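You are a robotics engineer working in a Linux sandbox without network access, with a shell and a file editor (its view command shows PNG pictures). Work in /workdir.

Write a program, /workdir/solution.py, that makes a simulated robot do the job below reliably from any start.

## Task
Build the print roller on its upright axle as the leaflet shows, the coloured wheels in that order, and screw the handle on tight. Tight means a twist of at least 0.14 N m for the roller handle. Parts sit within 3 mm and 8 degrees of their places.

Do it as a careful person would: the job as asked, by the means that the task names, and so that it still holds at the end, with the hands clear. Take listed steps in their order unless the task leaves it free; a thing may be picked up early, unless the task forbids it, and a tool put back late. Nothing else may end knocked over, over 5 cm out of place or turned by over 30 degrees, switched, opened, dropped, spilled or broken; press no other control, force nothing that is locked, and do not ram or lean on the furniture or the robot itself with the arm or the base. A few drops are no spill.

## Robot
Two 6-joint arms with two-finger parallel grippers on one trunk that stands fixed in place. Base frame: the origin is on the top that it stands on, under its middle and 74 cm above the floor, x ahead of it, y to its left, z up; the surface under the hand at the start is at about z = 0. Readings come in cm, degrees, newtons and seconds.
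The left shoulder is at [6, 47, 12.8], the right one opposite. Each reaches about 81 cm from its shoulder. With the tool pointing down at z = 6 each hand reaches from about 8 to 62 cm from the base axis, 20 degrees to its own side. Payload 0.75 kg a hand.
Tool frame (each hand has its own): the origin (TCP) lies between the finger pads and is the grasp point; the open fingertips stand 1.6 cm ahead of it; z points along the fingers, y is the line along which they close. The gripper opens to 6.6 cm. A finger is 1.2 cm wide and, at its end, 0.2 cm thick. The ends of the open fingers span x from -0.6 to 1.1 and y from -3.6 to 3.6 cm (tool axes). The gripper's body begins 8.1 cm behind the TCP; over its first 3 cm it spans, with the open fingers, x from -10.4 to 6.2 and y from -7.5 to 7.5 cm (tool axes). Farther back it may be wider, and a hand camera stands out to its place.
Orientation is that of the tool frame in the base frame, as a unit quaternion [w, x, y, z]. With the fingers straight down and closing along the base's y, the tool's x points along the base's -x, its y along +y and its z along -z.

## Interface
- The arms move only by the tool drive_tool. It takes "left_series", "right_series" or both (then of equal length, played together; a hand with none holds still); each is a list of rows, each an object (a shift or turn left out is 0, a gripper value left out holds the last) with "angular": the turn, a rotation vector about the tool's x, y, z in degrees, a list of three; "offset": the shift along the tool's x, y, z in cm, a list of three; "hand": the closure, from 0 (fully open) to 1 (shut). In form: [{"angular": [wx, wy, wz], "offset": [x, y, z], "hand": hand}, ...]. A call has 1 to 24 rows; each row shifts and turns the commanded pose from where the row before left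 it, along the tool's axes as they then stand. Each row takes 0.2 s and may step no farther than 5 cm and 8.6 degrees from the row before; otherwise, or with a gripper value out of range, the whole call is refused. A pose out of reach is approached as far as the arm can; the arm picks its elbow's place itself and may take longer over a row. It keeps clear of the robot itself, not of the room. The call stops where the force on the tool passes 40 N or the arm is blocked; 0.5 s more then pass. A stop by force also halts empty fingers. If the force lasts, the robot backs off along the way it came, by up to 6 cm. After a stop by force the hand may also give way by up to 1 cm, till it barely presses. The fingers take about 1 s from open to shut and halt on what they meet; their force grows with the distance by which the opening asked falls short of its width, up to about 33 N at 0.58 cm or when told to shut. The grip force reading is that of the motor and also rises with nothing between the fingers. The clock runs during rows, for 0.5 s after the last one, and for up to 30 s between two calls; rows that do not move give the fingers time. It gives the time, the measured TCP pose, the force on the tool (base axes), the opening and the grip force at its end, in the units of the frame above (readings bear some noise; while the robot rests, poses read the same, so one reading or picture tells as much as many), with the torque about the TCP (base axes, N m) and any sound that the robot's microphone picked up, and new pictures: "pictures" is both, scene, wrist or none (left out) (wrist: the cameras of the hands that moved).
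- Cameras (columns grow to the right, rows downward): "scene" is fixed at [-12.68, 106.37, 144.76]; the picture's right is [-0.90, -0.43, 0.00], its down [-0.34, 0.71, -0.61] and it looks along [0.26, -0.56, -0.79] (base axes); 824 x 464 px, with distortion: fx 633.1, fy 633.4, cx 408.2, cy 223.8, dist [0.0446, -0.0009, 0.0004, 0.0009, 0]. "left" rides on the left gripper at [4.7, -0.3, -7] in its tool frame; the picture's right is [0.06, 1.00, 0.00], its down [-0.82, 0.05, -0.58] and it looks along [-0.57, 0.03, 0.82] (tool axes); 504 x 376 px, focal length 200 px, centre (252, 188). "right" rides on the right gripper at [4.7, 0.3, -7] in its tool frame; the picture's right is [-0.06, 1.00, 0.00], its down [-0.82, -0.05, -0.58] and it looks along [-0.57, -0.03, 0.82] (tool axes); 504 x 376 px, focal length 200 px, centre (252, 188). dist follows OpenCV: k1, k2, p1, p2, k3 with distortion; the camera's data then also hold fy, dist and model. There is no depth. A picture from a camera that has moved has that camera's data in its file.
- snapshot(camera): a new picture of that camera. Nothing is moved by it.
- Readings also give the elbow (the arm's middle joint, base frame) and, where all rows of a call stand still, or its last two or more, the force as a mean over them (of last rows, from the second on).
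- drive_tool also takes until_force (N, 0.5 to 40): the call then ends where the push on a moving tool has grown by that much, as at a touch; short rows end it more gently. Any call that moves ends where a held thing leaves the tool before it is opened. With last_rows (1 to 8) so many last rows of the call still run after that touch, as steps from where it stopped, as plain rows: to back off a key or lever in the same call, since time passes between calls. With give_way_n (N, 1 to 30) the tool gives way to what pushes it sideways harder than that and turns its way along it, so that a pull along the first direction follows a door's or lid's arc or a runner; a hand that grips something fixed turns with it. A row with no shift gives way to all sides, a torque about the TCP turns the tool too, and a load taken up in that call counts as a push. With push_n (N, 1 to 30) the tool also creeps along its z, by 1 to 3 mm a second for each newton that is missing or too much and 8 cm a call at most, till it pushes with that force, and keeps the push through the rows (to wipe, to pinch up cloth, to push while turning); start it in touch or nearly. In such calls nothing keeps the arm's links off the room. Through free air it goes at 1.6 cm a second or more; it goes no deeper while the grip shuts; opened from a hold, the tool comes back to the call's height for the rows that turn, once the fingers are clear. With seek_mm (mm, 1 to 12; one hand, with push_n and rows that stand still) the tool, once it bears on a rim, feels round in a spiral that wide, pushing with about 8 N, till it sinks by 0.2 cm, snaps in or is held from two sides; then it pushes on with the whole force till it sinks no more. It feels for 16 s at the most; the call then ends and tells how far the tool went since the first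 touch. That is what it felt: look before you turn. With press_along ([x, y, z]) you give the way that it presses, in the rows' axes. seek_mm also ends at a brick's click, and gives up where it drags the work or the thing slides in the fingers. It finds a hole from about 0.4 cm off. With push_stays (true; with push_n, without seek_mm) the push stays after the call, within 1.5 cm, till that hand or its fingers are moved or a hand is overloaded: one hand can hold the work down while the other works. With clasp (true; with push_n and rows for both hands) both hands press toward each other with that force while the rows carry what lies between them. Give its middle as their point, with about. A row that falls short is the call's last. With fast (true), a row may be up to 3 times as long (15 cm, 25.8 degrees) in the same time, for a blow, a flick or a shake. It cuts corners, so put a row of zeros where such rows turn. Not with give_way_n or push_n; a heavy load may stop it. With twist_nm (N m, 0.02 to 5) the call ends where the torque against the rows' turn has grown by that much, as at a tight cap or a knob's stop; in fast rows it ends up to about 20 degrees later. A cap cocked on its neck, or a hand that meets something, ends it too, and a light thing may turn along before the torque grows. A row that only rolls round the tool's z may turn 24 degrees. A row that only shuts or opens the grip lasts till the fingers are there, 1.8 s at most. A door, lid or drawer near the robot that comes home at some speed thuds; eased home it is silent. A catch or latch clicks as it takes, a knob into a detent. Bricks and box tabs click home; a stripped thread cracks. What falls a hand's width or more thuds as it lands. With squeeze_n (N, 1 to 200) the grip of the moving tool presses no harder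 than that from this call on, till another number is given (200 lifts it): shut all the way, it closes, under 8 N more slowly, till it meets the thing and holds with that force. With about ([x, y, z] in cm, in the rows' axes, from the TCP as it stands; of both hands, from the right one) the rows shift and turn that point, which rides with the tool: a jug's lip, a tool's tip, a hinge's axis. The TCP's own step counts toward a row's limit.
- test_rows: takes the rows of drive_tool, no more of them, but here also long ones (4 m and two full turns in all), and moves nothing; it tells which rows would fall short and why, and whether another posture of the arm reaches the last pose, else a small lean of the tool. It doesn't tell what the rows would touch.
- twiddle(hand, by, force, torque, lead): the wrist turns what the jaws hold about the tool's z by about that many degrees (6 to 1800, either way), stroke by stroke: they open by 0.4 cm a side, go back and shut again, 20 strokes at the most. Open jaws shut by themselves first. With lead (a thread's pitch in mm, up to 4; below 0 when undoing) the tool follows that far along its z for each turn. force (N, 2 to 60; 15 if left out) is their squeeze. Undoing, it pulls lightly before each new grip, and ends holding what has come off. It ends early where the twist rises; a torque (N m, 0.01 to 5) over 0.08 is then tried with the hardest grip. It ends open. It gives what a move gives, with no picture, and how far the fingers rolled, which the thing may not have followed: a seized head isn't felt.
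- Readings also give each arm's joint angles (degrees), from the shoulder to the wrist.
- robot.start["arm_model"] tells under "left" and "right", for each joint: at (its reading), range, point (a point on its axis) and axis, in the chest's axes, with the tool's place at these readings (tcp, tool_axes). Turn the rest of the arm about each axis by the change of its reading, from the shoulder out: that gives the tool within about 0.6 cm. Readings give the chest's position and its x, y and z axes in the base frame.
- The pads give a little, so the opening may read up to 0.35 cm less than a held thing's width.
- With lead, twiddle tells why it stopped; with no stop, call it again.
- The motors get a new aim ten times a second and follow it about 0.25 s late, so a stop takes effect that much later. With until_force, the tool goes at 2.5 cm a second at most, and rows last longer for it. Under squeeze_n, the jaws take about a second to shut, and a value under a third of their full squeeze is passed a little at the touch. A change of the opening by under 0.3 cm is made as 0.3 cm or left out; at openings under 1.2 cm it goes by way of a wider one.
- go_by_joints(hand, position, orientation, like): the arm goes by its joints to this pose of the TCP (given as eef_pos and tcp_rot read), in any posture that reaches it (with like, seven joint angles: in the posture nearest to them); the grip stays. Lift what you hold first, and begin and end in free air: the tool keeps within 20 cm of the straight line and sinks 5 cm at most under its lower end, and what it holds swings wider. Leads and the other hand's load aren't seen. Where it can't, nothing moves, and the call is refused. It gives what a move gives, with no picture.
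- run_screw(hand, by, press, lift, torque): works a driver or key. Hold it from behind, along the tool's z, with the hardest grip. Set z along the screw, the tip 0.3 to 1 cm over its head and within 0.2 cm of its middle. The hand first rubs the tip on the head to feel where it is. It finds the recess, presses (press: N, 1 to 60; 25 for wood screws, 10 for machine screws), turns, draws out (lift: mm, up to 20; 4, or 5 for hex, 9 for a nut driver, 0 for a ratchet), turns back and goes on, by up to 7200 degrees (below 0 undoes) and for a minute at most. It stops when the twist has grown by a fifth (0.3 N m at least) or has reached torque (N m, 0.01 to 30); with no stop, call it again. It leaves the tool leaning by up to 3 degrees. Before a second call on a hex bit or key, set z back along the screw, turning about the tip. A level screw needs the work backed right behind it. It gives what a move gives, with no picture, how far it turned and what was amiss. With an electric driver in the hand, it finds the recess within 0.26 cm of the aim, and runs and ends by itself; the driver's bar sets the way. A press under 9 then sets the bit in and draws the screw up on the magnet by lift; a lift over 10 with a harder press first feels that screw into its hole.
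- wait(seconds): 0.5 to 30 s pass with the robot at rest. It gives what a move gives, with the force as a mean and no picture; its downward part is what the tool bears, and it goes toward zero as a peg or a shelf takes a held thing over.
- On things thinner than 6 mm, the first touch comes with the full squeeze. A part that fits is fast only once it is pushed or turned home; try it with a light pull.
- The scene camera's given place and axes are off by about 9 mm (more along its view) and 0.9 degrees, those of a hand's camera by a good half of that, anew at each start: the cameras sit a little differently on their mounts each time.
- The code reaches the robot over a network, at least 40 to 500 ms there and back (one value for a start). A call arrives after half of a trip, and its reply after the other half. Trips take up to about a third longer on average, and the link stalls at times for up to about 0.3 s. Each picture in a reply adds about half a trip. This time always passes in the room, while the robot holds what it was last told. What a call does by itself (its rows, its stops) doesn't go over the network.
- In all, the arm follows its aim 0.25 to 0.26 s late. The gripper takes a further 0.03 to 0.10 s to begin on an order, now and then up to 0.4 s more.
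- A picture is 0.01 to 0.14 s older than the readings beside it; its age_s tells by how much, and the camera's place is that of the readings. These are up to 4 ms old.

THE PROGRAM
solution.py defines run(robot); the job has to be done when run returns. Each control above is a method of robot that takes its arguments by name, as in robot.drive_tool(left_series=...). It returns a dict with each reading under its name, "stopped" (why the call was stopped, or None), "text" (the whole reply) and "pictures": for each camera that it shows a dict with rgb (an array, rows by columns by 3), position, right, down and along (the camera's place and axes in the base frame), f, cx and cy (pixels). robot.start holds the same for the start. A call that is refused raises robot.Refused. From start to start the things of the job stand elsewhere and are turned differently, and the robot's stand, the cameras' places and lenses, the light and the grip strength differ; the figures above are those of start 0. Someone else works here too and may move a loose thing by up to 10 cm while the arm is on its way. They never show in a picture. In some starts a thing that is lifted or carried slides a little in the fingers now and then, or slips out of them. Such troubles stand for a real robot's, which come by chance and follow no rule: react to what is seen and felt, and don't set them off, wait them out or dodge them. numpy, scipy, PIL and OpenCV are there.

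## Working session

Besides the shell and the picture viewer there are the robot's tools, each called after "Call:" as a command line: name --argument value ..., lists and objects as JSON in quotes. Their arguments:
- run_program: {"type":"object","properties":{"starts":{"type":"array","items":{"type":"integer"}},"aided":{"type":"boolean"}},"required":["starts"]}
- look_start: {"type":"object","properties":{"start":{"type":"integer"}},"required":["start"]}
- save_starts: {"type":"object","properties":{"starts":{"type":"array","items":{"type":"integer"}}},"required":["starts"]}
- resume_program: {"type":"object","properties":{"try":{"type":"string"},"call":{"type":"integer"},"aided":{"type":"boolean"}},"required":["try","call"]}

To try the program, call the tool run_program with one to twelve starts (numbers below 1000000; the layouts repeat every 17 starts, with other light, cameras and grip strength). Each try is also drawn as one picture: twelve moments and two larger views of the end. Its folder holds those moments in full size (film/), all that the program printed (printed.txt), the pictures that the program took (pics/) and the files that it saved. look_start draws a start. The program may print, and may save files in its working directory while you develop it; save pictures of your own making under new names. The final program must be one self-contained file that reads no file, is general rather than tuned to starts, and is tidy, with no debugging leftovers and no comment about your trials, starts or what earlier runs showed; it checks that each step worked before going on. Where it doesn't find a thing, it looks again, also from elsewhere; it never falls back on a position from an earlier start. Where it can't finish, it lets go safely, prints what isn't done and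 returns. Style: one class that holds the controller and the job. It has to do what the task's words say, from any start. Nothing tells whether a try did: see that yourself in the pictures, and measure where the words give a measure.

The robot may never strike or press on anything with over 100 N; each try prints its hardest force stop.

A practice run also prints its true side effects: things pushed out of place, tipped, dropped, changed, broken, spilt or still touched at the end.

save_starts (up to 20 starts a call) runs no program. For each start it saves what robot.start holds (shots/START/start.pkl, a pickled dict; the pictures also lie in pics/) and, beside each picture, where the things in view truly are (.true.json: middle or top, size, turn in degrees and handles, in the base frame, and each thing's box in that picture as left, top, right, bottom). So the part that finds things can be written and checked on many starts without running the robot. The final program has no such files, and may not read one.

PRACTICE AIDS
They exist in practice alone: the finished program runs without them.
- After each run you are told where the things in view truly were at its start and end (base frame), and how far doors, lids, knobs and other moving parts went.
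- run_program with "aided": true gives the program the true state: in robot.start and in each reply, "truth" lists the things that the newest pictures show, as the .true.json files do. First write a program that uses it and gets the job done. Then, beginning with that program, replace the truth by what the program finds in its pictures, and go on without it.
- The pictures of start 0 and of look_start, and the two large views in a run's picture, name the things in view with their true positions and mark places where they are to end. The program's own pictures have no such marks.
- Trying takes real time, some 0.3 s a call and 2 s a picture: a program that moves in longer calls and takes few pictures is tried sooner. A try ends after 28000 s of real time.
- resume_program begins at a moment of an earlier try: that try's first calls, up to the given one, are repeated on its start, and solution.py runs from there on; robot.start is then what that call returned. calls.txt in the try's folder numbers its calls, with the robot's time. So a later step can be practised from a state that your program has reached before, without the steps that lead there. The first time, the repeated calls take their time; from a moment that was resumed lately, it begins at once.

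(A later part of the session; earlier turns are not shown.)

```bash
cd /workdir; cat src/c_vision.py
```

```text
    # ---- Pictures ----

    def take_view(self, hand, picture):
        """A hand camera's picture with its colour masks, its slopes and the area that the fingers leave free."""
        rgb = cv2.GaussianBlur(picture["rgb"].astype(np.float32), (0, 0), 0.7)
        red, green, blue = np.moveaxis(np.log(rgb + 8), -1, 0)
        tones = np.dstack([red - green, blue - green, green])
        wood = cv2.inRange(tones, (0.08, -0.7, 4.0), (0.5, -0.15, 6.0)) > 0
        if wood.mean() > 0.03:
            self.arms[hand].wood = np.median(tones[wood], axis=0)
        tones -= self.arms[hand].wood
        opponent = cv2.transform(rgb, np.array([[0.33, 0.33, 0.33], [0.9, -0.9, 0], [0, -0.9, 0.9]]))
        view = Record(hand=hand, joints=self.arms[hand].joints, opening=self.arms[hand].opening, rgb=rgb, tones=tones,
                      focal=picture["f"], centre=np.array([picture["cx"], picture["cy"]]) - 0.5,
                      masks={kind: cv2.inRange(tones, *zip(*ranges)) for kind, ranges in COLOURS.items()},
                      slopes=[cv2.Sobel(opponent, -1, dx, 1 - dx, scale=1 / 8) for dx in (1, 0)])
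        self.mask_fingers(view)
        return view

    def mask_fingers(self, view):
        view.free = view.unhidden = np.zeros(view.rgb.shape[:2], np.uint8)
        view.free[3:-3, 3:-3] = 255
        to_camera = np.linalg.inv(self.mount(view.hand))
        for side in (1, -1):
            corners, backs = (self.pixels(view, place(to_camera, p)) for p in self.finger_corners(side, view.opening))
            ends = corners + 900 * (backs - corners) / np.linalg.norm(backs - corners, axis=1, keepdims=True)
            wedge = np.int32([*corners, *ends[::-1]])
            cv2.fillPoly(view.free, [wedge], 0)
            cv2.polylines(view.free, [wedge], True, 0, 5)

    @staticmethod
    def finger_corners(side, opening):
        """The two corners of a fingertip and a point on the edge behind each, in the tool frame."""
        corners = np.array([[x, opening / 2 + 0.02, TIP_Z] for x in (TIP_FAR, TIP_NEAR)])
        return corners * (1, side, 1), (corners + 2 * np.array([FAR_EDGE, NEAR_EDGE])) * (1, side, 1)

    @staticmethod
    def pixels(view, points):
        """Where points of the camera's frame lie in its picture."""
        return view.centre + view.focal * points[..., :2] / np.maximum(points[..., 2:], 1e-3)

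    @staticmethod
    def sample(image, pixels):
        grid = np.clip(pixels, -9, 9999).astype(np.float32).reshape(-1, pixels.shape[-2], 2)
        return cv2.remap(image, grid, None, cv2.INTER_LINEAR).reshape(pixels.shape[:-1] + image.shape[2:])

    def camera(self, view):
        return self.tool(view.hand, view.joints) @ self.mount(view.hand)

    def project(self, view, points):
        return self.pixels(view, place(np.linalg.inv(self.camera(view)), points))

    def point_at(self, view, pixel, height):
        """The point at this height that a pixel shows; a ray that never comes down gives a far one."""
        camera = self.camera(view)
        ray = camera[:3, :3] @ np.r_[(pixel - view.centre) / view.focal, 1]
        return camera[:3, 3] + ray * (height - camera[2, 3]) / min(ray[2], -1e-3)

    # ---- Fitting shapes to pictures ----

    @staticmethod
    def shape(kind, eye):
        """What an eye sees of a thing: its edges, and spots inside and outside its colour."""
        toward, none = heading(eye), np.empty((0, 6))
        if kind == "leaflet":
            lean, half = turn("x", 90 - LEAFLET_LEAN), LEAFLET_WIDTH / 2
            corners = place(lean, [(-half, LEAFLET_HEIGHT, 0), (-half, 0, 0), (half, 0, 0), (half, LEAFLET_HEIGHT, 0)])
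            margin = [(x, y, 0) for x in (-19, -11.5, -8.5, -1.5, 1.5, 8.5, 19.7) for y in (1.6, 10.5)]
            drawn = [(x, y, 0) for x, y in WHEEL_PANELS] + list(arc(1.8, 0, 6)[:, :3] + (*TOP_VIEW_PANEL, 0))
            table = [(x, -1.5, 0) for x in (-18, -6, 6, 18)] + [(x * (half + 1.5), 0.5, 0) for x in (-1, -1, 1, 1)]
            return Record(edges=np.vstack([line(a, b, 12) for a, b in zip(corners, corners[1:])]), colour="spacer",
                          inside=place(lean, margin), outside=np.r_[place(lean, drawn), table])
        if kind == "socket":
            edges = [arc(FLANGE_RADIUS, FLANGE_TOP, 12, toward, 220), arc(SOCKET_RADIUS, SOCKET_TOP, 8, toward, 180)]
            inside = [arc(1.6, FLANGE_TOP, 6, toward, 220), arc(2.4, SOCKET_TOP, 6, toward, 160),
                      arc(SOCKET_RADIUS, 2.0, 6, toward, 120)]
            outside = [arc(4.2, z, 2, toward, 360) for z in (1, 3, 5, 7)] + [arc(4.6, 0, 4, toward, 120)]
            return Record(edges=np.vstack(edges), inside=np.vstack(inside), outside=np.vstack(outside),
                          colour="end disc")
        flanks = [line((x, y, CHAMFER_TOP), (x, y, STUD_TOP)) for x, y, *_ in arc(STUD_RADIUS, 0, 2, toward)]
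        if kind == "stud":
            return Record(edges=np.vstack([*flanks, arc(STUD_RADIUS - 0.06, STUD_TOP, 16)]), inside=none, outside=none)
        if kind == "shaft":
            shaft = solid_edges([polygon(SHAFT, z, 4) for z in (SHAFT_TOP - 4, SHAFT_TOP)], eye, 10)
            shaft = shaft[shaft[:, 2] > SHAFT_TOP - 4]
            crown = arc(STUD_RADIUS - 0.06, STUD_TOP - 0.04, 6, toward + 180, 150)
            far = (shaft[:, 2] == SHAFT_TOP) & (shaft[:, :2] @ eye[:2] < 0)
            return Record(edges=np.vstack([shaft[~far], *flanks, crown]), inside=none, outside=none)
        radius, height = SIZES[kind]
        if kind == "handle":
            half = [polygon(HANDLE_FLATS, height / 2 - HANDLE_BEVEL, 6), polygon(HANDLE_FLATS - 0.33, height / 2, 6)]
            edges = solid_edges([ring * (1, 1, -1) for ring in half[::-1]] + half, eye, 6, creases=False)
            inside = [arc(0.9, z, 6) for z in (-2, 0, 2)]
            outside = [arc(radius + 0.6, z, 2, toward) for z in range(-2, 3)]
            return Record(edges=edges, inside=np.vstack(inside), outside=np.vstack(outside), colour=kind)
        top = height / 2
        corners = polygon(HOLE, top - DISC_BEVEL / 2, 4)
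        edges = [arc(radius - DISC_BEVEL, top, 32), arc(radius - DISC_BEVEL, -top, 8, toward, 120)]
        edges += [line(corners[i - 1], corners[i], 7) for i in range(4)]
        outside = [arc(radius + 0.5, top, 8, toward + 180, 200), arc(radius + 0.5, -top, 6, toward, 160)]
        return Record(edges=np.vstack(edges), inside=arc(radius / 2 + 0.5, top, 16), outside=np.vstack(outside),
                      colour=kind)

    def match(self, view, shape, poses):
        """How well a shape at these poses in the camera's frame lies on edges and colour, and how much is in view."""
        pixels = self.pixels(view, place(poses, shape.edges[:, :3]))
        along = self.pixels(view, place(poses, shape.edges[:, :3] + 0.01 * shape.edges[:, 3:])) - pixels
        along /= np.linalg.norm(along, axis=-1, keepdims=True) + 1e-9
        rightward, downwards = (self.sample(slope, pixels) for slope in view.slopes)
        strength = np.linalg.norm(rightward * along[..., 1:] - downwards * along[..., :1], axis=-1)
        free = self.sample(view.unhidden, pixels) / 255
        edges = 0.3 + np.mean(free * (strength / (strength + 8) - 0.3), axis=-1)
        colour = np.zeros_like(edges)
        for spots, sign in ((shape.inside, 1), (shape.outside, -1)):
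            if len(spots):
                pixels = self.pixels(view, place(poses, spots[:, :3]))
                shown = self.sample(view.free, pixels) / 255
                share = self.sample(view.masks[shape.colour], pixels) / 255
                colour += sign * (shown * share).sum(axis=-1) / (shown.sum(axis=-1) + 1)
        return edges, colour, free.mean(axis=-1)

    def search(self, score, pose, spread, crowd=240):
        """The best pose near this one, by evolving a crowd of steps with the given spread."""
        spread = np.array(spread, float)
        steps = self.random.normal(size=(crowd, 6)) * (spread > 0)
        steps[0] = 0
        for _ in range(3 + 3 * np.count_nonzero(spread)):
            scores = score(pose @ step_pose(steps * spread)) - 0.003 * np.sum(steps ** 2, axis=1)
            best = steps[np.argsort(-scores)[:24]]
            a, b, c = best[self.random.integers(24, size=(3, 176))]
            steps = np.r_[best, a + self.random.uniform(0.1, 0.8, (176, 1)) * (b - c)]
        return pose @ step_pose(best[0] * spread)

    def fit(self, views, kind, pose, spread, crowd=240, axes=None):
        """Fits a thing to views, from a rough pose and the spread of its turn and shift in its own or other axes."""
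        offset = np.eye(4) if axes is None else np.linalg.inv(axes) @ pose
        from_cameras = [np.linalg.inv(self.camera(view)) for view in views]
        shapes = [self.shape(kind, np.linalg.inv(back @ pose)[:3, 3]) for back in from_cameras]

        def matches(poses):
            return np.mean([self.match(view, shape, back @ poses) for view, shape, back
                            in zip(views, shapes, from_cameras)], axis=0)

        def score(poses):
            edges, colour, _ = matches(poses @ offset)
            return edges + 0.4 * colour

        pose = self.search(score, pose @ np.linalg.inv(offset), spread, crowd) @ offset
        edges, colour, shown = matches(pose)
        return Record(pose=pose, edges=edges, colour=colour, shown=shown, score=edges + 0.4 * colour)

    # ---- Calibration ----

    def note(self, view, thing, pose, point=(0, 0, 0)):
        """Notes where a view shows a point of a thing that stands still; a thing of None is the tool itself."""
        self.sightings.append(Record(hand=HANDS.index(view.hand), joints=view.joints, thing=thing, point=point,
                                     pixel=self.project(view, place(pose, point)),
                                     lens=Record(focal=view.focal, centre=view.centre)))

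    def calibrate(self, tolerance=0.5):
        """Adjusts the arms' errors and the things' places until they explain all sightings."""
        seen = self.sightings
        things = list({id(s.thing): s.thing for s in seen if s.thing}.values())
        index = np.array([[id(t) for t in things].index(id(s.thing)) if s.thing else -1 for s in seen])
        points = np.array([place(s.thing.pose, s.point) if s.thing else s.point for s in seen])
        hands, joints, pixels = (np.array([getattr(s, name) for s in seen]) for name in ("hand", "joints", "pixel"))

        def residuals(unknowns):
            moves = np.r_[unknowns[30:].reshape(-1, 2), [[0, 0]]]
            moved = np.c_[points[:, :2] + moves[index], points[:, 2], np.ones(len(seen))]
            misses, drifts = np.zeros((len(seen), 2)), []
            for number, hand in enumerate(HANDS):
                self.arms[hand].errors = unknowns[15 * number:15 * number + 15] * ERROR_SIZES
                drifts += list((self.tool(hand, STRAIGHT_AHEAD) - arm_frames(hand, STRAIGHT_AHEAD)[1])[:3, 3] / 0.2)
                own = hands == number
                if own.any():
                    tools = np.where(index[own, None, None] < 0, np.eye(4), self.tool(hand, joints[own]))
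                    local = np.linalg.solve(tools @ self.mount(hand), moved[own, :, None])[:, :3, 0]
                    misses[own] = self.pixels(seen[own.argmax()].lens, local) - pixels[own]
            return np.r_[misses.ravel() / tolerance, 0.6 * unknowns[:30], drifts]

        start = np.r_[np.ravel([self.arms[hand].errors / ERROR_SIZES for hand in HANDS]), np.zeros(2 * len(things))]
        unknowns = least_squares(residuals, start, loss="soft_l1", ftol=1e-5, max_nfev=60).x
        misses = np.hypot(*residuals(unknowns)[:2 * len(seen)].reshape(-1, 2).T)
        for thing, move in zip(things, unknowns[30:].reshape(-1, 2)):
            thing.pose = shift(*move) @ thing.pose
        self.sightings = [s for s, miss in zip(seen, misses) if miss < 5 or not s.thing]
        return misses * tolerance

    def note_fingertips(self, views):
        """Finds the open fingertips in the median of one hand's views, in which the room is blurred away."""
        view = Record(**vars(views[0]))
        grey = np.median([each.tones[..., 2] for each in views], axis=0)
        view.slopes = [40 * cv2.Sobel(np.exp(grey), -1, dx, 1 - dx, scale=1 / 8)[..., None].repeat(3, 2)
                       for dx in (1, 0)]
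        view.free = view.unhidden = np.full_like(view.free, 255)
        view.masks = {"finger": np.uint8(grey < -0.5) * 255}
        back = np.linalg.inv(self.mount(view.hand))
        for side in (1, -1):
            corners, backs = self.finger_corners(side, OPENING)
            middle = corners.mean(axis=0)
            corners, backs = corners - middle, backs - middle
            edges = np.vstack([line(*corners, 12), line(corners[0], backs[0], 12), line(corners[1], backs[1], 12)])
            inside = line(np.zeros(3), backs.mean(axis=0))
            shape = Record(edges=edges, inside=inside, outside=-inside, colour="finger")
            pose = self.search(lambda poses: np.dot((1, 0.4, 0), self.match(view, shape, back @ poses)),
                               shift(*middle), (0, 0, 3, 0.4, 0.4, 0.1), 600)
            self.note(view, None, self.tool(view.hand, view.joints) @ pose @ shift(*-middle), corners[1] + middle)

    # ---- Finding things ----

    @staticmethod
    def rest_poses(kind):
        """The poses in which a part can rest on the table, over the origin."""
        standing = shift(z=SIZES[kind][1] / 2)
        return [standing, shift(z=HANDLE_FLATS / 2) @ turn("x", 90)] if kind == "handle" else [standing]

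    def fit_resting(self, views, kind, pose, looseness):
        """Fits a part that can only turn and shift on the table."""
        up = np.round(abs(pose[2, :3]))
        return self.fit(views, kind, pose, looseness * np.r_[40 * up, 0.4 * (1 - up)])

    def patches(self, view, kind):
        """The middles of the patches that have the colour and the size of such a part, whole and on the table."""
        radius, height = (2.0, HANDLE_FLATS) if kind == "handle" else SIZES[kind]
        body = np.r_[arc(radius, 0, 16), arc(radius, height, 16)][:, :3]
        mask = cv2.medianBlur(view.masks[kind], 3) & view.free
        clear = cv2.erode(view.free, np.ones((3, 3)))
        middles = []
        for contour in cv2.findContours(mask, cv2.RETR_EXTERNAL, cv2.CHAIN_APPROX_NONE)[0]:
            hull = cv2.moments(cv2.convexHull(contour))
            if hull["m00"] < 40 or np.mean(clear[contour[:, 0, 1], contour[:, 0, 0]] == 0) > 0.12:
                continue
            middle = self.point_at(view, np.array([hull["m10"], hull["m01"]]) / hull["m00"], height / 2)
            outline = cv2.convexHull(np.float32(self.project(view, body + (*middle[:2], 0))))
            printed = self.off_leaflet(np.linspace(middle, self.camera(view)[:3, 3], 30)).min() < 0
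            on_table = -12 < middle[0] < 75 and abs(middle[1]) < 75 and not printed
            if on_table and 0.5 < hull["m00"] / cv2.contourArea(outline) < 1.6:
                middles.append(middle)
        return middles

    def clusters(self, views, kind, reach):
        """The patches of all views as groups of (view, middle) that lie together, the largest first."""
        patches = [(view, middle) for view in views for middle in self.patches(view, kind)]
        groups = []
        while patches:
            middles = np.array([middle for _, middle in patches])
            near = np.linalg.norm(middles[:, None] - middles, axis=2) < reach
            members = near[near.sum(axis=1).argmax()]
            groups.append([patch for patch, member in zip(patches, members) if member])
            patches = [patch for patch, member in zip(patches, members) if not member]
        return groups

    def find(self, views, kind):
        """The parts of a kind that these views show on the table, the surest first."""
        parts = []
        for group in self.clusters(views, kind, 2.0)[:STOCK[kind] + 4]:
            middle = np.median([middle for _, middle in group], axis=0)
            nearest = sorted((view for view, _ in group), key=lambda v: np.linalg.norm(self.camera(v)[:3, 3] - middle))
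            pixel = self.project(nearest[0], middle)
            poses = [shift(*self.point_at(nearest[0], pixel, rest[2, 3])[:2]) @ rest for rest in self.rest_poses(kind)]
            fit = max((self.fit_resting(nearest[:2], kind, pose, 1.1) for pose in poses), key=lambda fit: fit.score)
            fit = self.fit_resting(nearest[:2], kind, fit.pose, 0.3)
            if self.convincing(fit):
                parts.append(Record(kind=kind, pose=fit.pose, views=nearest, fit=fit))
        return sorted(parts, key=lambda part: -part.fit.score - 0.1 * len(part.views))

    @staticmethod
    def convincing(fit):
        """Whether a fit is good enough to believe in a part that was not expected there."""
        return fit.edges > 0.48 and fit.colour > 0.72 and fit.shown > 0.5

    @staticmethod
    def plausible(fit):
        """Whether a fit is good enough to believe in a part that was expected there."""
        return fit.edges > 0.43 and fit.colour > 0.5 and fit.shown > 0.4

    def fit_held(self, view, kind, pose):
        """Fits a part that may have slid, rolled and swung between the finger pads from this pose."""
        pads = self.tool(view.hand, view.joints) @ shift(FINGER_X, 0, TIP_Z / 2)
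        rolls, slides = ((0, 30), (-2, 0, 2)) if kind == "handle" else ((0,), (0,))
        guesses = [pads @ turn("y", swing) @ np.linalg.inv(pads) @ pose @ turn("z", roll) @ shift(z=slide)
                   for swing, roll, slide in product(range(-80, 81, 20), rolls, slides)]
        fits = [self.fit([view], kind, guess, (0, 7, 0, 0.6, 0, 0.6), axes=pads) for guess in guesses]
        fits = [self.fit([view], kind, fit.pose, (2, 2, 10, 0.1, 0.1, 0.1), 600)
                for fit in sorted(fits, key=lambda fit: fit.score)[-3:]]
        return max(fits, key=lambda fit: fit.score)

    def sight(self, view, part):
        """Notes a resting part in one view, if that shows it well."""
        fit = self.fit_resting([view], part.kind, part.pose, 0.25)
        if self.convincing(fit) and fit.shown > 0.8:
            self.note(view, part, fit.pose)

    def calibrate_roughly(self, views):
        """A first calibration on the fingertips and on the colour patches of the parts that cannot be mixed up."""
        for _ in range(2):
            self.sightings = []
            for hand in HANDS:
                self.note_fingertips([view for view in views if view.hand == hand])
            self.calibrate()
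        for view in views:
            self.mask_fingers(view)
        for kind in (*WHEELS, "handle"):
            for group in self.clusters(views, kind, 8.0)[:1]:
                mark = Record(pose=shift(*np.median([middle for _, middle in group], axis=0)))
                for view, middle in group:
                    self.note(view, mark, shift(*middle))
        self.calibrate(1.5)
        self.sightings = [sighting for sighting in self.sightings if not sighting.thing]

    def showing(self, views, points):
        """The views that show these points, the nearest first."""
        shown = [view for view in views if self.sample(view.free, self.project(view, points)).mean() > 170]
        return sorted(shown, key=lambda view: np.linalg.norm(self.camera(view)[:3, 3] - np.mean(points, axis=0)))

    def find_axle(self, views):
        """The axle, found as the tall brown socket that all views agree on, or None."""
        grid = np.array(list(product(range(5, 60), range(-45, 46), (1.5, 3.0, 6.3, 7.2)))).reshape(-1, 4, 3)
        pixels = [self.project(view, grid) for view in views]
        free = [self.sample(view.free, uv) / 255 for view, uv in zip(views, pixels)]
        brown = [self.sample(view.masks["end disc"], uv) / 255 for view, uv in zip(views, pixels)]
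        column = grid[np.argmax(np.multiply(free, brown).sum(axis=(0, 2)) / (np.sum(free, axis=(0, 2)) + 8))]
        showing = self.showing(views, column)[:5]
        if len(showing) > 1:
            fit = self.fit(showing, "socket", shift(*column[0, :2]), (0, 0, 0, 1.2, 1.2, 0))
            if fit.edges > 0.35 and fit.colour > 0.35:
                return Record(pose=fit.pose)
        return None

    def find_leaflet(self, views):
        """The leaflet's place and the order of the wheels on it, or None."""
        fit = self.fit(views, "leaflet", shift(55) @ turn("z", -90), (0, 0, 15, 25, 12, 0), 4000)
        board = fit.pose @ turn("x", 90 - LEAFLET_LEAN)
        showing = self.showing(views, place(board, [(x, y, 0) for x in (-20, 0, 20) for y in (1, 15)]))
        if showing:
            fit = self.fit(showing, "leaflet", fit.pose, (0, 0, 2, 1.5, 1, 0))
            board = fit.pose @ turn("x", 90 - LEAFLET_LEAN)
        patch = np.array(list(product(np.linspace(-1.8, 1.8, 7), np.linspace(-0.8, 0.8, 4), [0])))
        votes = np.zeros((4, 4))
        for (panel, spot), view in product(enumerate(WHEEL_PANELS), views):
            pixels = self.project(view, place(board, patch + (*spot, 0)))
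            near = np.linalg.norm(self.sample(view.tones, pixels)[:, None, :2] - PRINTED_COLOURS, axis=2) < 0.22
            votes[panel] += np.mean(near & (self.sample(view.free, pixels) > 0)[:, None], axis=0)
        order = list(max(permutations(range(4)), key=lambda order: votes[range(4), order].sum()))
        if fit.colour < 0.4 or list(votes.argmax(axis=1)) != order or votes.max(axis=1).min() < 0.3:
            return None
        return Record(pose=fit.pose, wheels=[WHEELS[number] for number in order])
```

```bash
cd /workdir; sed -n 1,330p src/d_job.py
```

```text
    # ---- Looking round ----

    def tour(self, hand, stations):
        """Views from those of the stations that the hand can get to."""
        views = []
        for station in stations:
            self.park(HANDS[hand == "left"])
            path = self.route(hand, station, OPENING)
            if path is not None:
                views.append(self.travel(hand, path, OPENING))
            else: say("station skipped", hand, station[:3, 3])  #dbg
        return views

    def look_round(self, offset):
        """Views of the whole table from both hands."""
        return [view for hand in HANDS
                for view in self.tour(hand, [self.station(hand, *np.add(spot, offset)) for spot in LOOKOUTS])]

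    def look_at(self, point, yaws, pitches, distance):
        """A list with one view of a point, in one of these directions and rather in an early one; or an empty list."""
        tools = np.array([downward(point, yaw, pitch) for yaw, pitch in product(yaws, pitches)])
        tools = tools @ shift(*-distance * CAMERA_AXIS)
        costs = np.array([self.strain(hand, tools, OPENING, self.posts()) + 0.2 * self.arms[hand].parked
                          for hand in HANDS]) + np.linspace(0, 1, len(tools))
        for number, index in self.cheapest(costs, 4):
            views = self.tour(HANDS[number], [tools[index]])
            if views:
                return views
        return []

    @staticmethod
    def cheapest(costs, count):
        """The places of the lowest finite costs in a table."""
        order = np.argsort(costs, axis=None)[:count]
        return [np.unravel_index(index, costs.shape) for index in order if np.isfinite(costs.flat[index])]

    def survey(self):
        """Finds the axle, the leaflet and the parts, and calibrates the arms on them."""
        views = []
        for offset in LOOKOUT_OFFSETS:
            views += self.look_round(offset)
            self.calibrate_roughly(views)
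            self.parts = [part for kind, count in STOCK.items() for part in self.find(views, kind)[:count]]
            for part in self.parts:
                for view in vars(part).pop("views")[:9]:
                    self.sight(view, part)
            self.calibrate()
            say("survey", len(self.parts), len(self.sightings), *[arm.errors for arm in self.arms.values()])  #dbg
            axle, self.leaflet = self.find_axle(views), self.find_leaflet(views)
            if axle and self.leaflet and len(self.parts) == sum(STOCK.values()):
                break
        if not axle or not self.leaflet:
            raise Stuck("the axle or the leaflet cannot be found")
        self.axle = axle
        say("axle", axle.pose[:2, 3], "leaflet", self.leaflet.pose[:2, 3], self.leaflet.wheels)  #dbg

    def axle_lookout(self, hand, swing):
        """A pose from which the hand's camera looks at the tip of the axle, swung round it by some degrees."""
        yaw, pitches = heading(self.axle.pose[:2, 3] - SHOULDER[hand][:2]) + swing, np.arange(0, -50, -6)
        tools = np.array([downward(self.axle.pose[:3, 3] + (0, 0, 22), yaw, pitch) for pitch in pitches]) @ shift(1.0)
        costs = self.strain(hand, tools, OPENING, self.posts()) + abs(pitches + 15) / 60
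        return [tools[index] for index in self.cheapest(costs, 1)]

    def measure_axle(self):
        """Measures the place of the axle's tip and the turn of its square from close by."""
        views, swings = [], np.array([-35, 0, 35]) + self.random.uniform(-8, 8)
        for hand in reversed(HANDS):
            views += self.tour(hand, [tool for swing in swings for tool in self.axle_lookout(hand, swing)])
        fit = self.fit(views, "shaft", self.axle.pose, (0, 0, 30, 0.2, 0.2, 0), 1000) if len(views) > 1 else None
        if not fit or fit.edges < 0.36:
            raise Trouble("the tip of the axle could not be made out")
        self.axle.pose = fit.pose
        for view in views:  # the two hands may still disagree on the place by several millimetres
            own = [other for other in views if other.hand == view.hand]
            rough = self.fit(own, "shaft", fit.pose, (0, 0, 0, 0.4, 0.4, 0), 1500)
            seen = self.fit([view], "shaft", rough.pose, (0, 0, 0, 0.08, 0.08, 0))
            say("   shaft seen", view.hand, rough.edges, seen.edges, (seen.pose - fit.pose)[:2, 3])  #dbg
            if seen.edges > 0.4:
                self.note(view, self.axle, seen.pose, (0, 0, CHAMFER_TOP))
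        self.calibrate()
        self.axle.pose = self.fit(views, "shaft", self.axle.pose, (0, 0, 4, 0.02, 0.02, 0)).pose
        say("shaft", len(views), fit.edges, self.axle.pose[:2, 3], wrap(heading(fit.pose[:, 0]), 90), wrap(heading(self.axle.pose[:, 0]), 90))  #dbg

    def stack_top(self):
        return FLANGE_TOP + sum(SIZES[kind][1] for kind in self.stack)

    def loose(self, kind):
        return [part for part in self.parts if part.kind == kind]

    def forget(self, part):
        self.parts = [other for other in self.parts if other is not part]
        self.last_seen[part.kind] = part.pose[:3, 3]

    def update_parts(self, views):
        """Takes in the loose parts that these views show at new places."""
        for kind, count in STOCK.items():
            count -= self.stack.count(kind)
            for part in self.find(views, kind)[:count] if count else ():
                known = sorted(self.loose(kind), key=lambda other: apart(other.pose, part.pose))
                gap = apart(known[0].pose, part.pose) if known else np.inf
                if len(known) == count and 2.5 < gap < 12:
                    self.forget(known[0])
                if len(self.loose(kind)) < count and gap > 2.5:
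                    say("new place", kind, part.pose[:3, 3], part.fit.edges, part.fit.colour)  #dbg
                    self.parts.append(Record(kind=kind, pose=part.pose))

    def locate(self, kind):
        """Looks until all loose parts of a kind are known: first where one was last seen, then over the whole table."""
        count = STOCK[kind] - self.stack.count(kind)
        for yaw in (45, -75, 165) if kind in self.last_seen else ():
            if len(self.loose(kind)) < count:
                point = self.last_seen[kind] * (1, 1, 0)
                self.update_parts(self.look_at(point, yaw + np.array([0, 25, -25, 50, -50]), (5, -10), 22))
        for offset in LOOKOUT_OFFSETS:
            if len(self.loose(kind)) < count:
                self.update_parts(self.look_round(offset))
        if len(self.loose(kind)) < count:
            raise Stuck(f"a {kind} cannot be found")

    def confirm(self, view, part):
        """The pose of a part in a close view; if it is not where it was, takes in what the view shows instead."""
        fit = self.fit_resting([view], part.kind, part.pose, 0.4)
        say("confirm", part.kind, fit.edges, fit.colour, fit.shown, "moved", step_between(part.pose, fit.pose)); show(self, view, [(part.kind, fit.pose)], "pre")  #dbg
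        if not self.plausible(fit) or apart(fit.pose, part.pose) > 0.8:
            self.forget(part)
            self.update_parts([view])
            raise Trouble(f"the {part.kind} is not where it was")
        return fit.pose

    def find_bore(self, part):
        """Looks at an end of the loose handle, if one can be seen, and turns its frame so that the bore is at -z."""
        height = SIZES["handle"][1]
        for end in (-1, 1, -1):
            if not upright(part.pose):
                yaws = heading(-end * part.pose[:, 2]) + np.array([0, 15, -15, 30, -30])
                views = self.look_at(place(part.pose, (0, 0, end * height / 2)), yaws, (-20, -8), 8)
            else:
                views = self.look_at(part.pose[:3, 3] + (0, 0, height / 2), range(-90, 270, 30), (0, -12), 6)
            for view in views:
                pose = self.confirm(view, part)
                facing = np.sign((np.linalg.inv(pose) @ self.camera(view))[2, 3])
                middle, ring = (self.sample(view.rgb, self.project(view, place(pose, spots[:, :3]))).mean()
                                for spots in (arc(0.15, facing * height / 2, 8), arc(0.8, facing * height / 2, 16)))
                say("bore", facing, middle, ring, middle / ring)  #dbg
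                if not 0.7 < middle / ring < 0.88:
                    bore = facing if middle / ring < 0.8 else -facing
                    part.pose = pose @ turn("y", 0 if bore < 0 else 180)
                    return

    # ---- Choosing grips ----

    @staticmethod
    def opening_for(kind):
        return min(OPENING, max(2 * SIZES[kind][0], SIZES[kind][1]) + 1.7)

    @staticmethod
    def grips_on(kind, pose):
        """Ways to hold a part that rests like this, as its poses in the tool frame."""
        half, middle = SIZES[kind][1] / 2, pose[:3, 3]
        if kind != "handle":
            yaws = heading(pose[:, 0]) + np.arange(0, 360, 10)
            ways = product([middle], yaws, (-49, -40, -31, -22, -13, -4, 18, 32))
        elif not upright(pose):  # by its sides, or else by its ends
            half, yaws = HANDLE_FLATS / 2, heading(pose[:, 2]) + np.array([0, 180])
            ways = [*product([place(pose, (0, 0, 0.6))], yaws, (-52, -47, -38, -24, -10, 5, 20, 32, 36, 40)),
                    *product([middle], yaws + 90, range(-50, 31, 16))]
        elif pose[2, 2] < 0:
            ways = product([middle], heading(pose[:, 0]) + np.arange(0, 360, 60), (-52, 43))
        else:
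            return shift(z=TIP_Z - HANDLE_OVERLAP + half) @ turn("x", 180) @ turn("z", np.arange(0, 360, 60))
        tools = []
        for point, yaw, pitch in ways:
            tilt = np.radians(abs(pitch))
            tip = half / 4.5 - 0.04 + (TIP_NEAR - FINGER_X) * np.sin(tilt)  # just above the table
            pad = max(half, tip + 0.25)
            depth = min(1.0, (pad - tip) / np.cos(tilt))
            tools.append(downward(point + (0, 0, pad - half), yaw, pitch) @ shift(-FINGER_X, 0, depth - TIP_Z))
        return np.linalg.inv(tools) @ pose

    @staticmethod
    def endwise(grips):
        """Whether the fingers close along the part's axis."""
        return abs(grips[..., 1, 2]) > 0.7

    @staticmethod
    def stance(grips):
        """The pitch that the tool has when the part it holds is upright."""
        return np.degrees(np.arctan2(grips[..., 0, 2], -grips[..., 2, 2]))

    def axle_hand(self):
        return min(HANDS, key=lambda hand: np.linalg.norm(self.axle.pose[:3, 3] - SHOULDER[hand]))

    def descent_costs(self, hand, kind, tools, posts):
        """The cost of coming down to these tool poses."""
        return np.max([self.strain(hand, shift(z=z) @ tools, self.opening_for(kind), posts)
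                       for z in (0, APPROACH / 2, APPROACH)], axis=0)

    def mounting_costs(self, hand, kind, grips):
        """The turns that a part may have on the axle, and the cost of putting it there for each turn and grip."""
        turns = np.arange(0, 360, 30 if kind == "handle" else 90)
        seats = self.axle.pose @ turn("z", turns)[:, None] @ np.linalg.inv(grips)
        levels = STUD_TOP + (0.9 if kind == "handle" else 2.0), max(self.stack_top(), 9.5)
        costs = np.max([self.strain(hand, shift(z=level + SIZES[kind][1] / 2) @ seats, self.opening_for(kind),
                                    self.posts(self.axle)) for level in levels], axis=0)
        if kind != "handle":
            return turns, np.where(self.stance(grips) < 10, costs + (self.stance(grips) / 45) ** 2, np.inf)
        twist = self.joints_for(hand, shift(z=STUD_TOP) @ seats)[..., 5]
        straight = (grips[:, 2, 2] < -0.995) & (abs(grips[:, 0, 3]) < 0.35) & (grips[:, 2, 3] < 2.8)
        return turns, np.where(straight & (hand == self.axle_hand()), costs / 3 + abs(twist / 120 + 1), np.inf)

    def prospects(self, hand, kind, grips):
        """The cost of what is left to do with each grip: the mounting itself, or setting the part down first."""
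        stance = self.stance(grips)
        relay = np.where((stance > -60) & (stance < 45), RELAY_COST + (stance / 90) ** 2, 2.5 * RELAY_COST)
        relay[self.endwise(grips)] = 3.5 * RELAY_COST
        return np.minimum(self.mounting_costs(hand, kind, grips)[1].min(axis=0), relay)

    def repeats(self, hand, tools):
        """How often the hand has already gone for each of these poses, or for one much like it."""
        tried = np.reshape(self.arms[hand].tried, (-1, 4, 4))
        return (abs(tools[..., None, :, :] - tried) < (0.22, 0.22, 0.22, 1.0)).all(axis=(-2, -1)).sum(axis=-1)

    # ---- Taking and setting down ----

    def take(self, kind):
        """Picks up a part of this kind with the hand and the grip that promise best; gives the hand."""
        self.locate(kind)
        parts = self.loose(kind)
        perched = [part for part in parts if part.pose[2, 3] > FLANGE_TOP]
        parts, ignored = perched or parts, [self.axle] * bool(perched)
        if kind == "handle":
            self.find_bore(parts[0])
        grips = self.grips_on(kind, parts[0].pose)
        tools = np.array([part.pose for part in parts])[:, None] @ np.linalg.inv(grips)
        costs = np.array([[self.descent_costs(hand, kind, tools[number], self.posts(part, *ignored))
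                           for number, part in enumerate(parts)] + self.prospects(hand, kind, grips) for hand in HANDS])
        for _ in range(12):
            for side, number, index in self.cheapest(costs + [self.repeats(hand, tools) for hand in HANDS], 1):
                hand, tool = HANDS[side], tools[number, index]
                self.arms[hand].tried.append(tool)
                self.park(HANDS[1 - side])
                path = self.route(hand, shift(z=APPROACH) @ tool, OPENING, then=[tool])
                if path is not None:
                    say("TAKE", kind, parts[number].pose[:3, 3], hand, "cost", costs[side, number, index], "joints", self.joints_for(hand, tool), "pitch", np.degrees(np.arcsin(tool[2, 0])))  #dbg
                    self.pick(hand, parts[number], grips[index], path)
                    return hand
        self.forget(parts[0])
        raise Trouble(f"there is no way to take the {kind}")

    def pick(self, hand, part, grip, path):
        """Comes down on a part, looking twice that it is still there, then grips and lifts it."""
        arm, to_tool = self.arms[hand], np.linalg.inv(grip)
        view = self.travel(hand, path, self.opening_for(part.kind))
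        pose = self.confirm(view, part)
        if apart(pose, part.pose) < 0.3:
            self.note(view, part, pose)
            self.calibrate()
        else:
            part.pose = pose
        hover = top_of(part.kind, pose) + 0.7 - place(pose @ to_tool, (FINGER_X, 0, TIP_Z))[2]
        view = self.glide(hand, shift(z=hover) @ pose @ to_tool, look=True)
        pose = self.confirm(view, part)
        # The arm may hang higher or lower than it reads, so the part's height is taken from the picture as well.
        pose = self.fit([view], part.kind, pose, (0, 0, 3, 0.25, 0.25, 0.2), 600, shift(*pose[:3, 3])).pose
        say("height", pose[2, 3] - part.pose[2, 3])  #dbg
        tool = pose @ to_tool
        self.glide(hand, shift(z=0.1) @ tool, 0.5, free=False)
        if self.miss(hand, tool)[2] > 0.7:
            self.forget(part)
            raise Trouble(f"the fingers met something over the {part.kind}")
        self.settle(hand, tool, 0.16, tries=4)
        if np.linalg.norm(self.miss(hand, tool)) > 0.5:
            raise Trouble(f"the fingers do not come to rest at the {part.kind}")
        self.forget(part)
        self.grip(hand, 0)
        say("gripped", arm.opening, self.miss(hand, tool))  #dbg
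        arm.load = Record(kind=part.kind, grip=np.linalg.inv(self.tool(hand)) @ pose, sure=True)
        arm.load.grip[1, 3] = 0
        if not self.holding(hand):
            raise Trouble(f"the fingers missed the {part.kind}")
        self.unchecked = False
        self.measure_load(self.glide(hand, shift(z=APPROACH) @ tool, look=True))

    def holding(self, hand):
        """Whether the fingers stand as far apart as their load is wide."""
        load = self.arms[hand].load
        width = SIZES[load.kind][1] if self.endwise(load.grip) else 2 * SIZES[load.kind][0]
        return -0.9 < self.arms[hand].opening - width < 0.4

    def measure_load(self, view):
        """Measures how the part lies in the fingers."""
        load, tool = self.arms[view.hand].load, self.tool(view.hand, view.joints)
        if not self.holding(view.hand):
            raise Trouble(f"the {load.kind} has left the fingers")
        before = tool @ load.grip
        view.unhidden = np.full_like(view.free, 255)  # the fingers hide nothing that lies between them
        play = (1, 1, 2.5, 0.1, 0.1, 0.1)
        fit = self.fit([view], load.kind, before, play, 600)
        say("load", fit.edges, fit.colour, fit.shown, "change", step_between(before, fit.pose))  #dbg
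        if not alike(before, fit.pose):
            fit = self.fit([view], load.kind, fit.pose, play, 600)
            say("  again", fit.edges, fit.colour, fit.shown, "change", step_between(before, fit.pose), "SLID")  #dbg
        load.sure = self.plausible(fit)
        step = step_between(before, fit.pose)
        steady = np.linalg.norm(step[:2]) < 1.4 and np.linalg.norm(step[3:]) < 0.09
        if not load.sure or (fit.edges < 0.6 and not steady):
            swung = self.fit_held(view, load.kind, before)
            say("  wide", swung.edges, swung.colour, swung.shown, step_between(before, swung.pose), *["SLID"] * int(swung.score > fit.score + 0.07))  #dbg
            if swung.score > fit.score + 0.07:
                fit, load.sure = swung, self.convincing(swung)
        show(self, view, [(load.kind, fit.pose)], "load")  #dbg
        if load.sure:
            load.grip = np.linalg.inv(tool) @ fit.pose

    def check_load(self, view):
        """Makes sure that the part lies in the fingers about as before."""
        load = self.arms[view.hand].load
        before = load.grip
        self.measure_load(view)
        if not alike(before, load.grip):
            raise Trouble(f"the {load.kind} has moved in the fingers")

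    def let_go(self, hand):
        arm = self.arms[hand]
        load, arm.load = arm.load, None
        self.last_seen[load.kind] = self.tool(hand)[:3, 3]
        self.unchecked = apart(self.tool(hand), self.axle.pose) < 6
        self.grip(hand, self.opening_for(load.kind))
```

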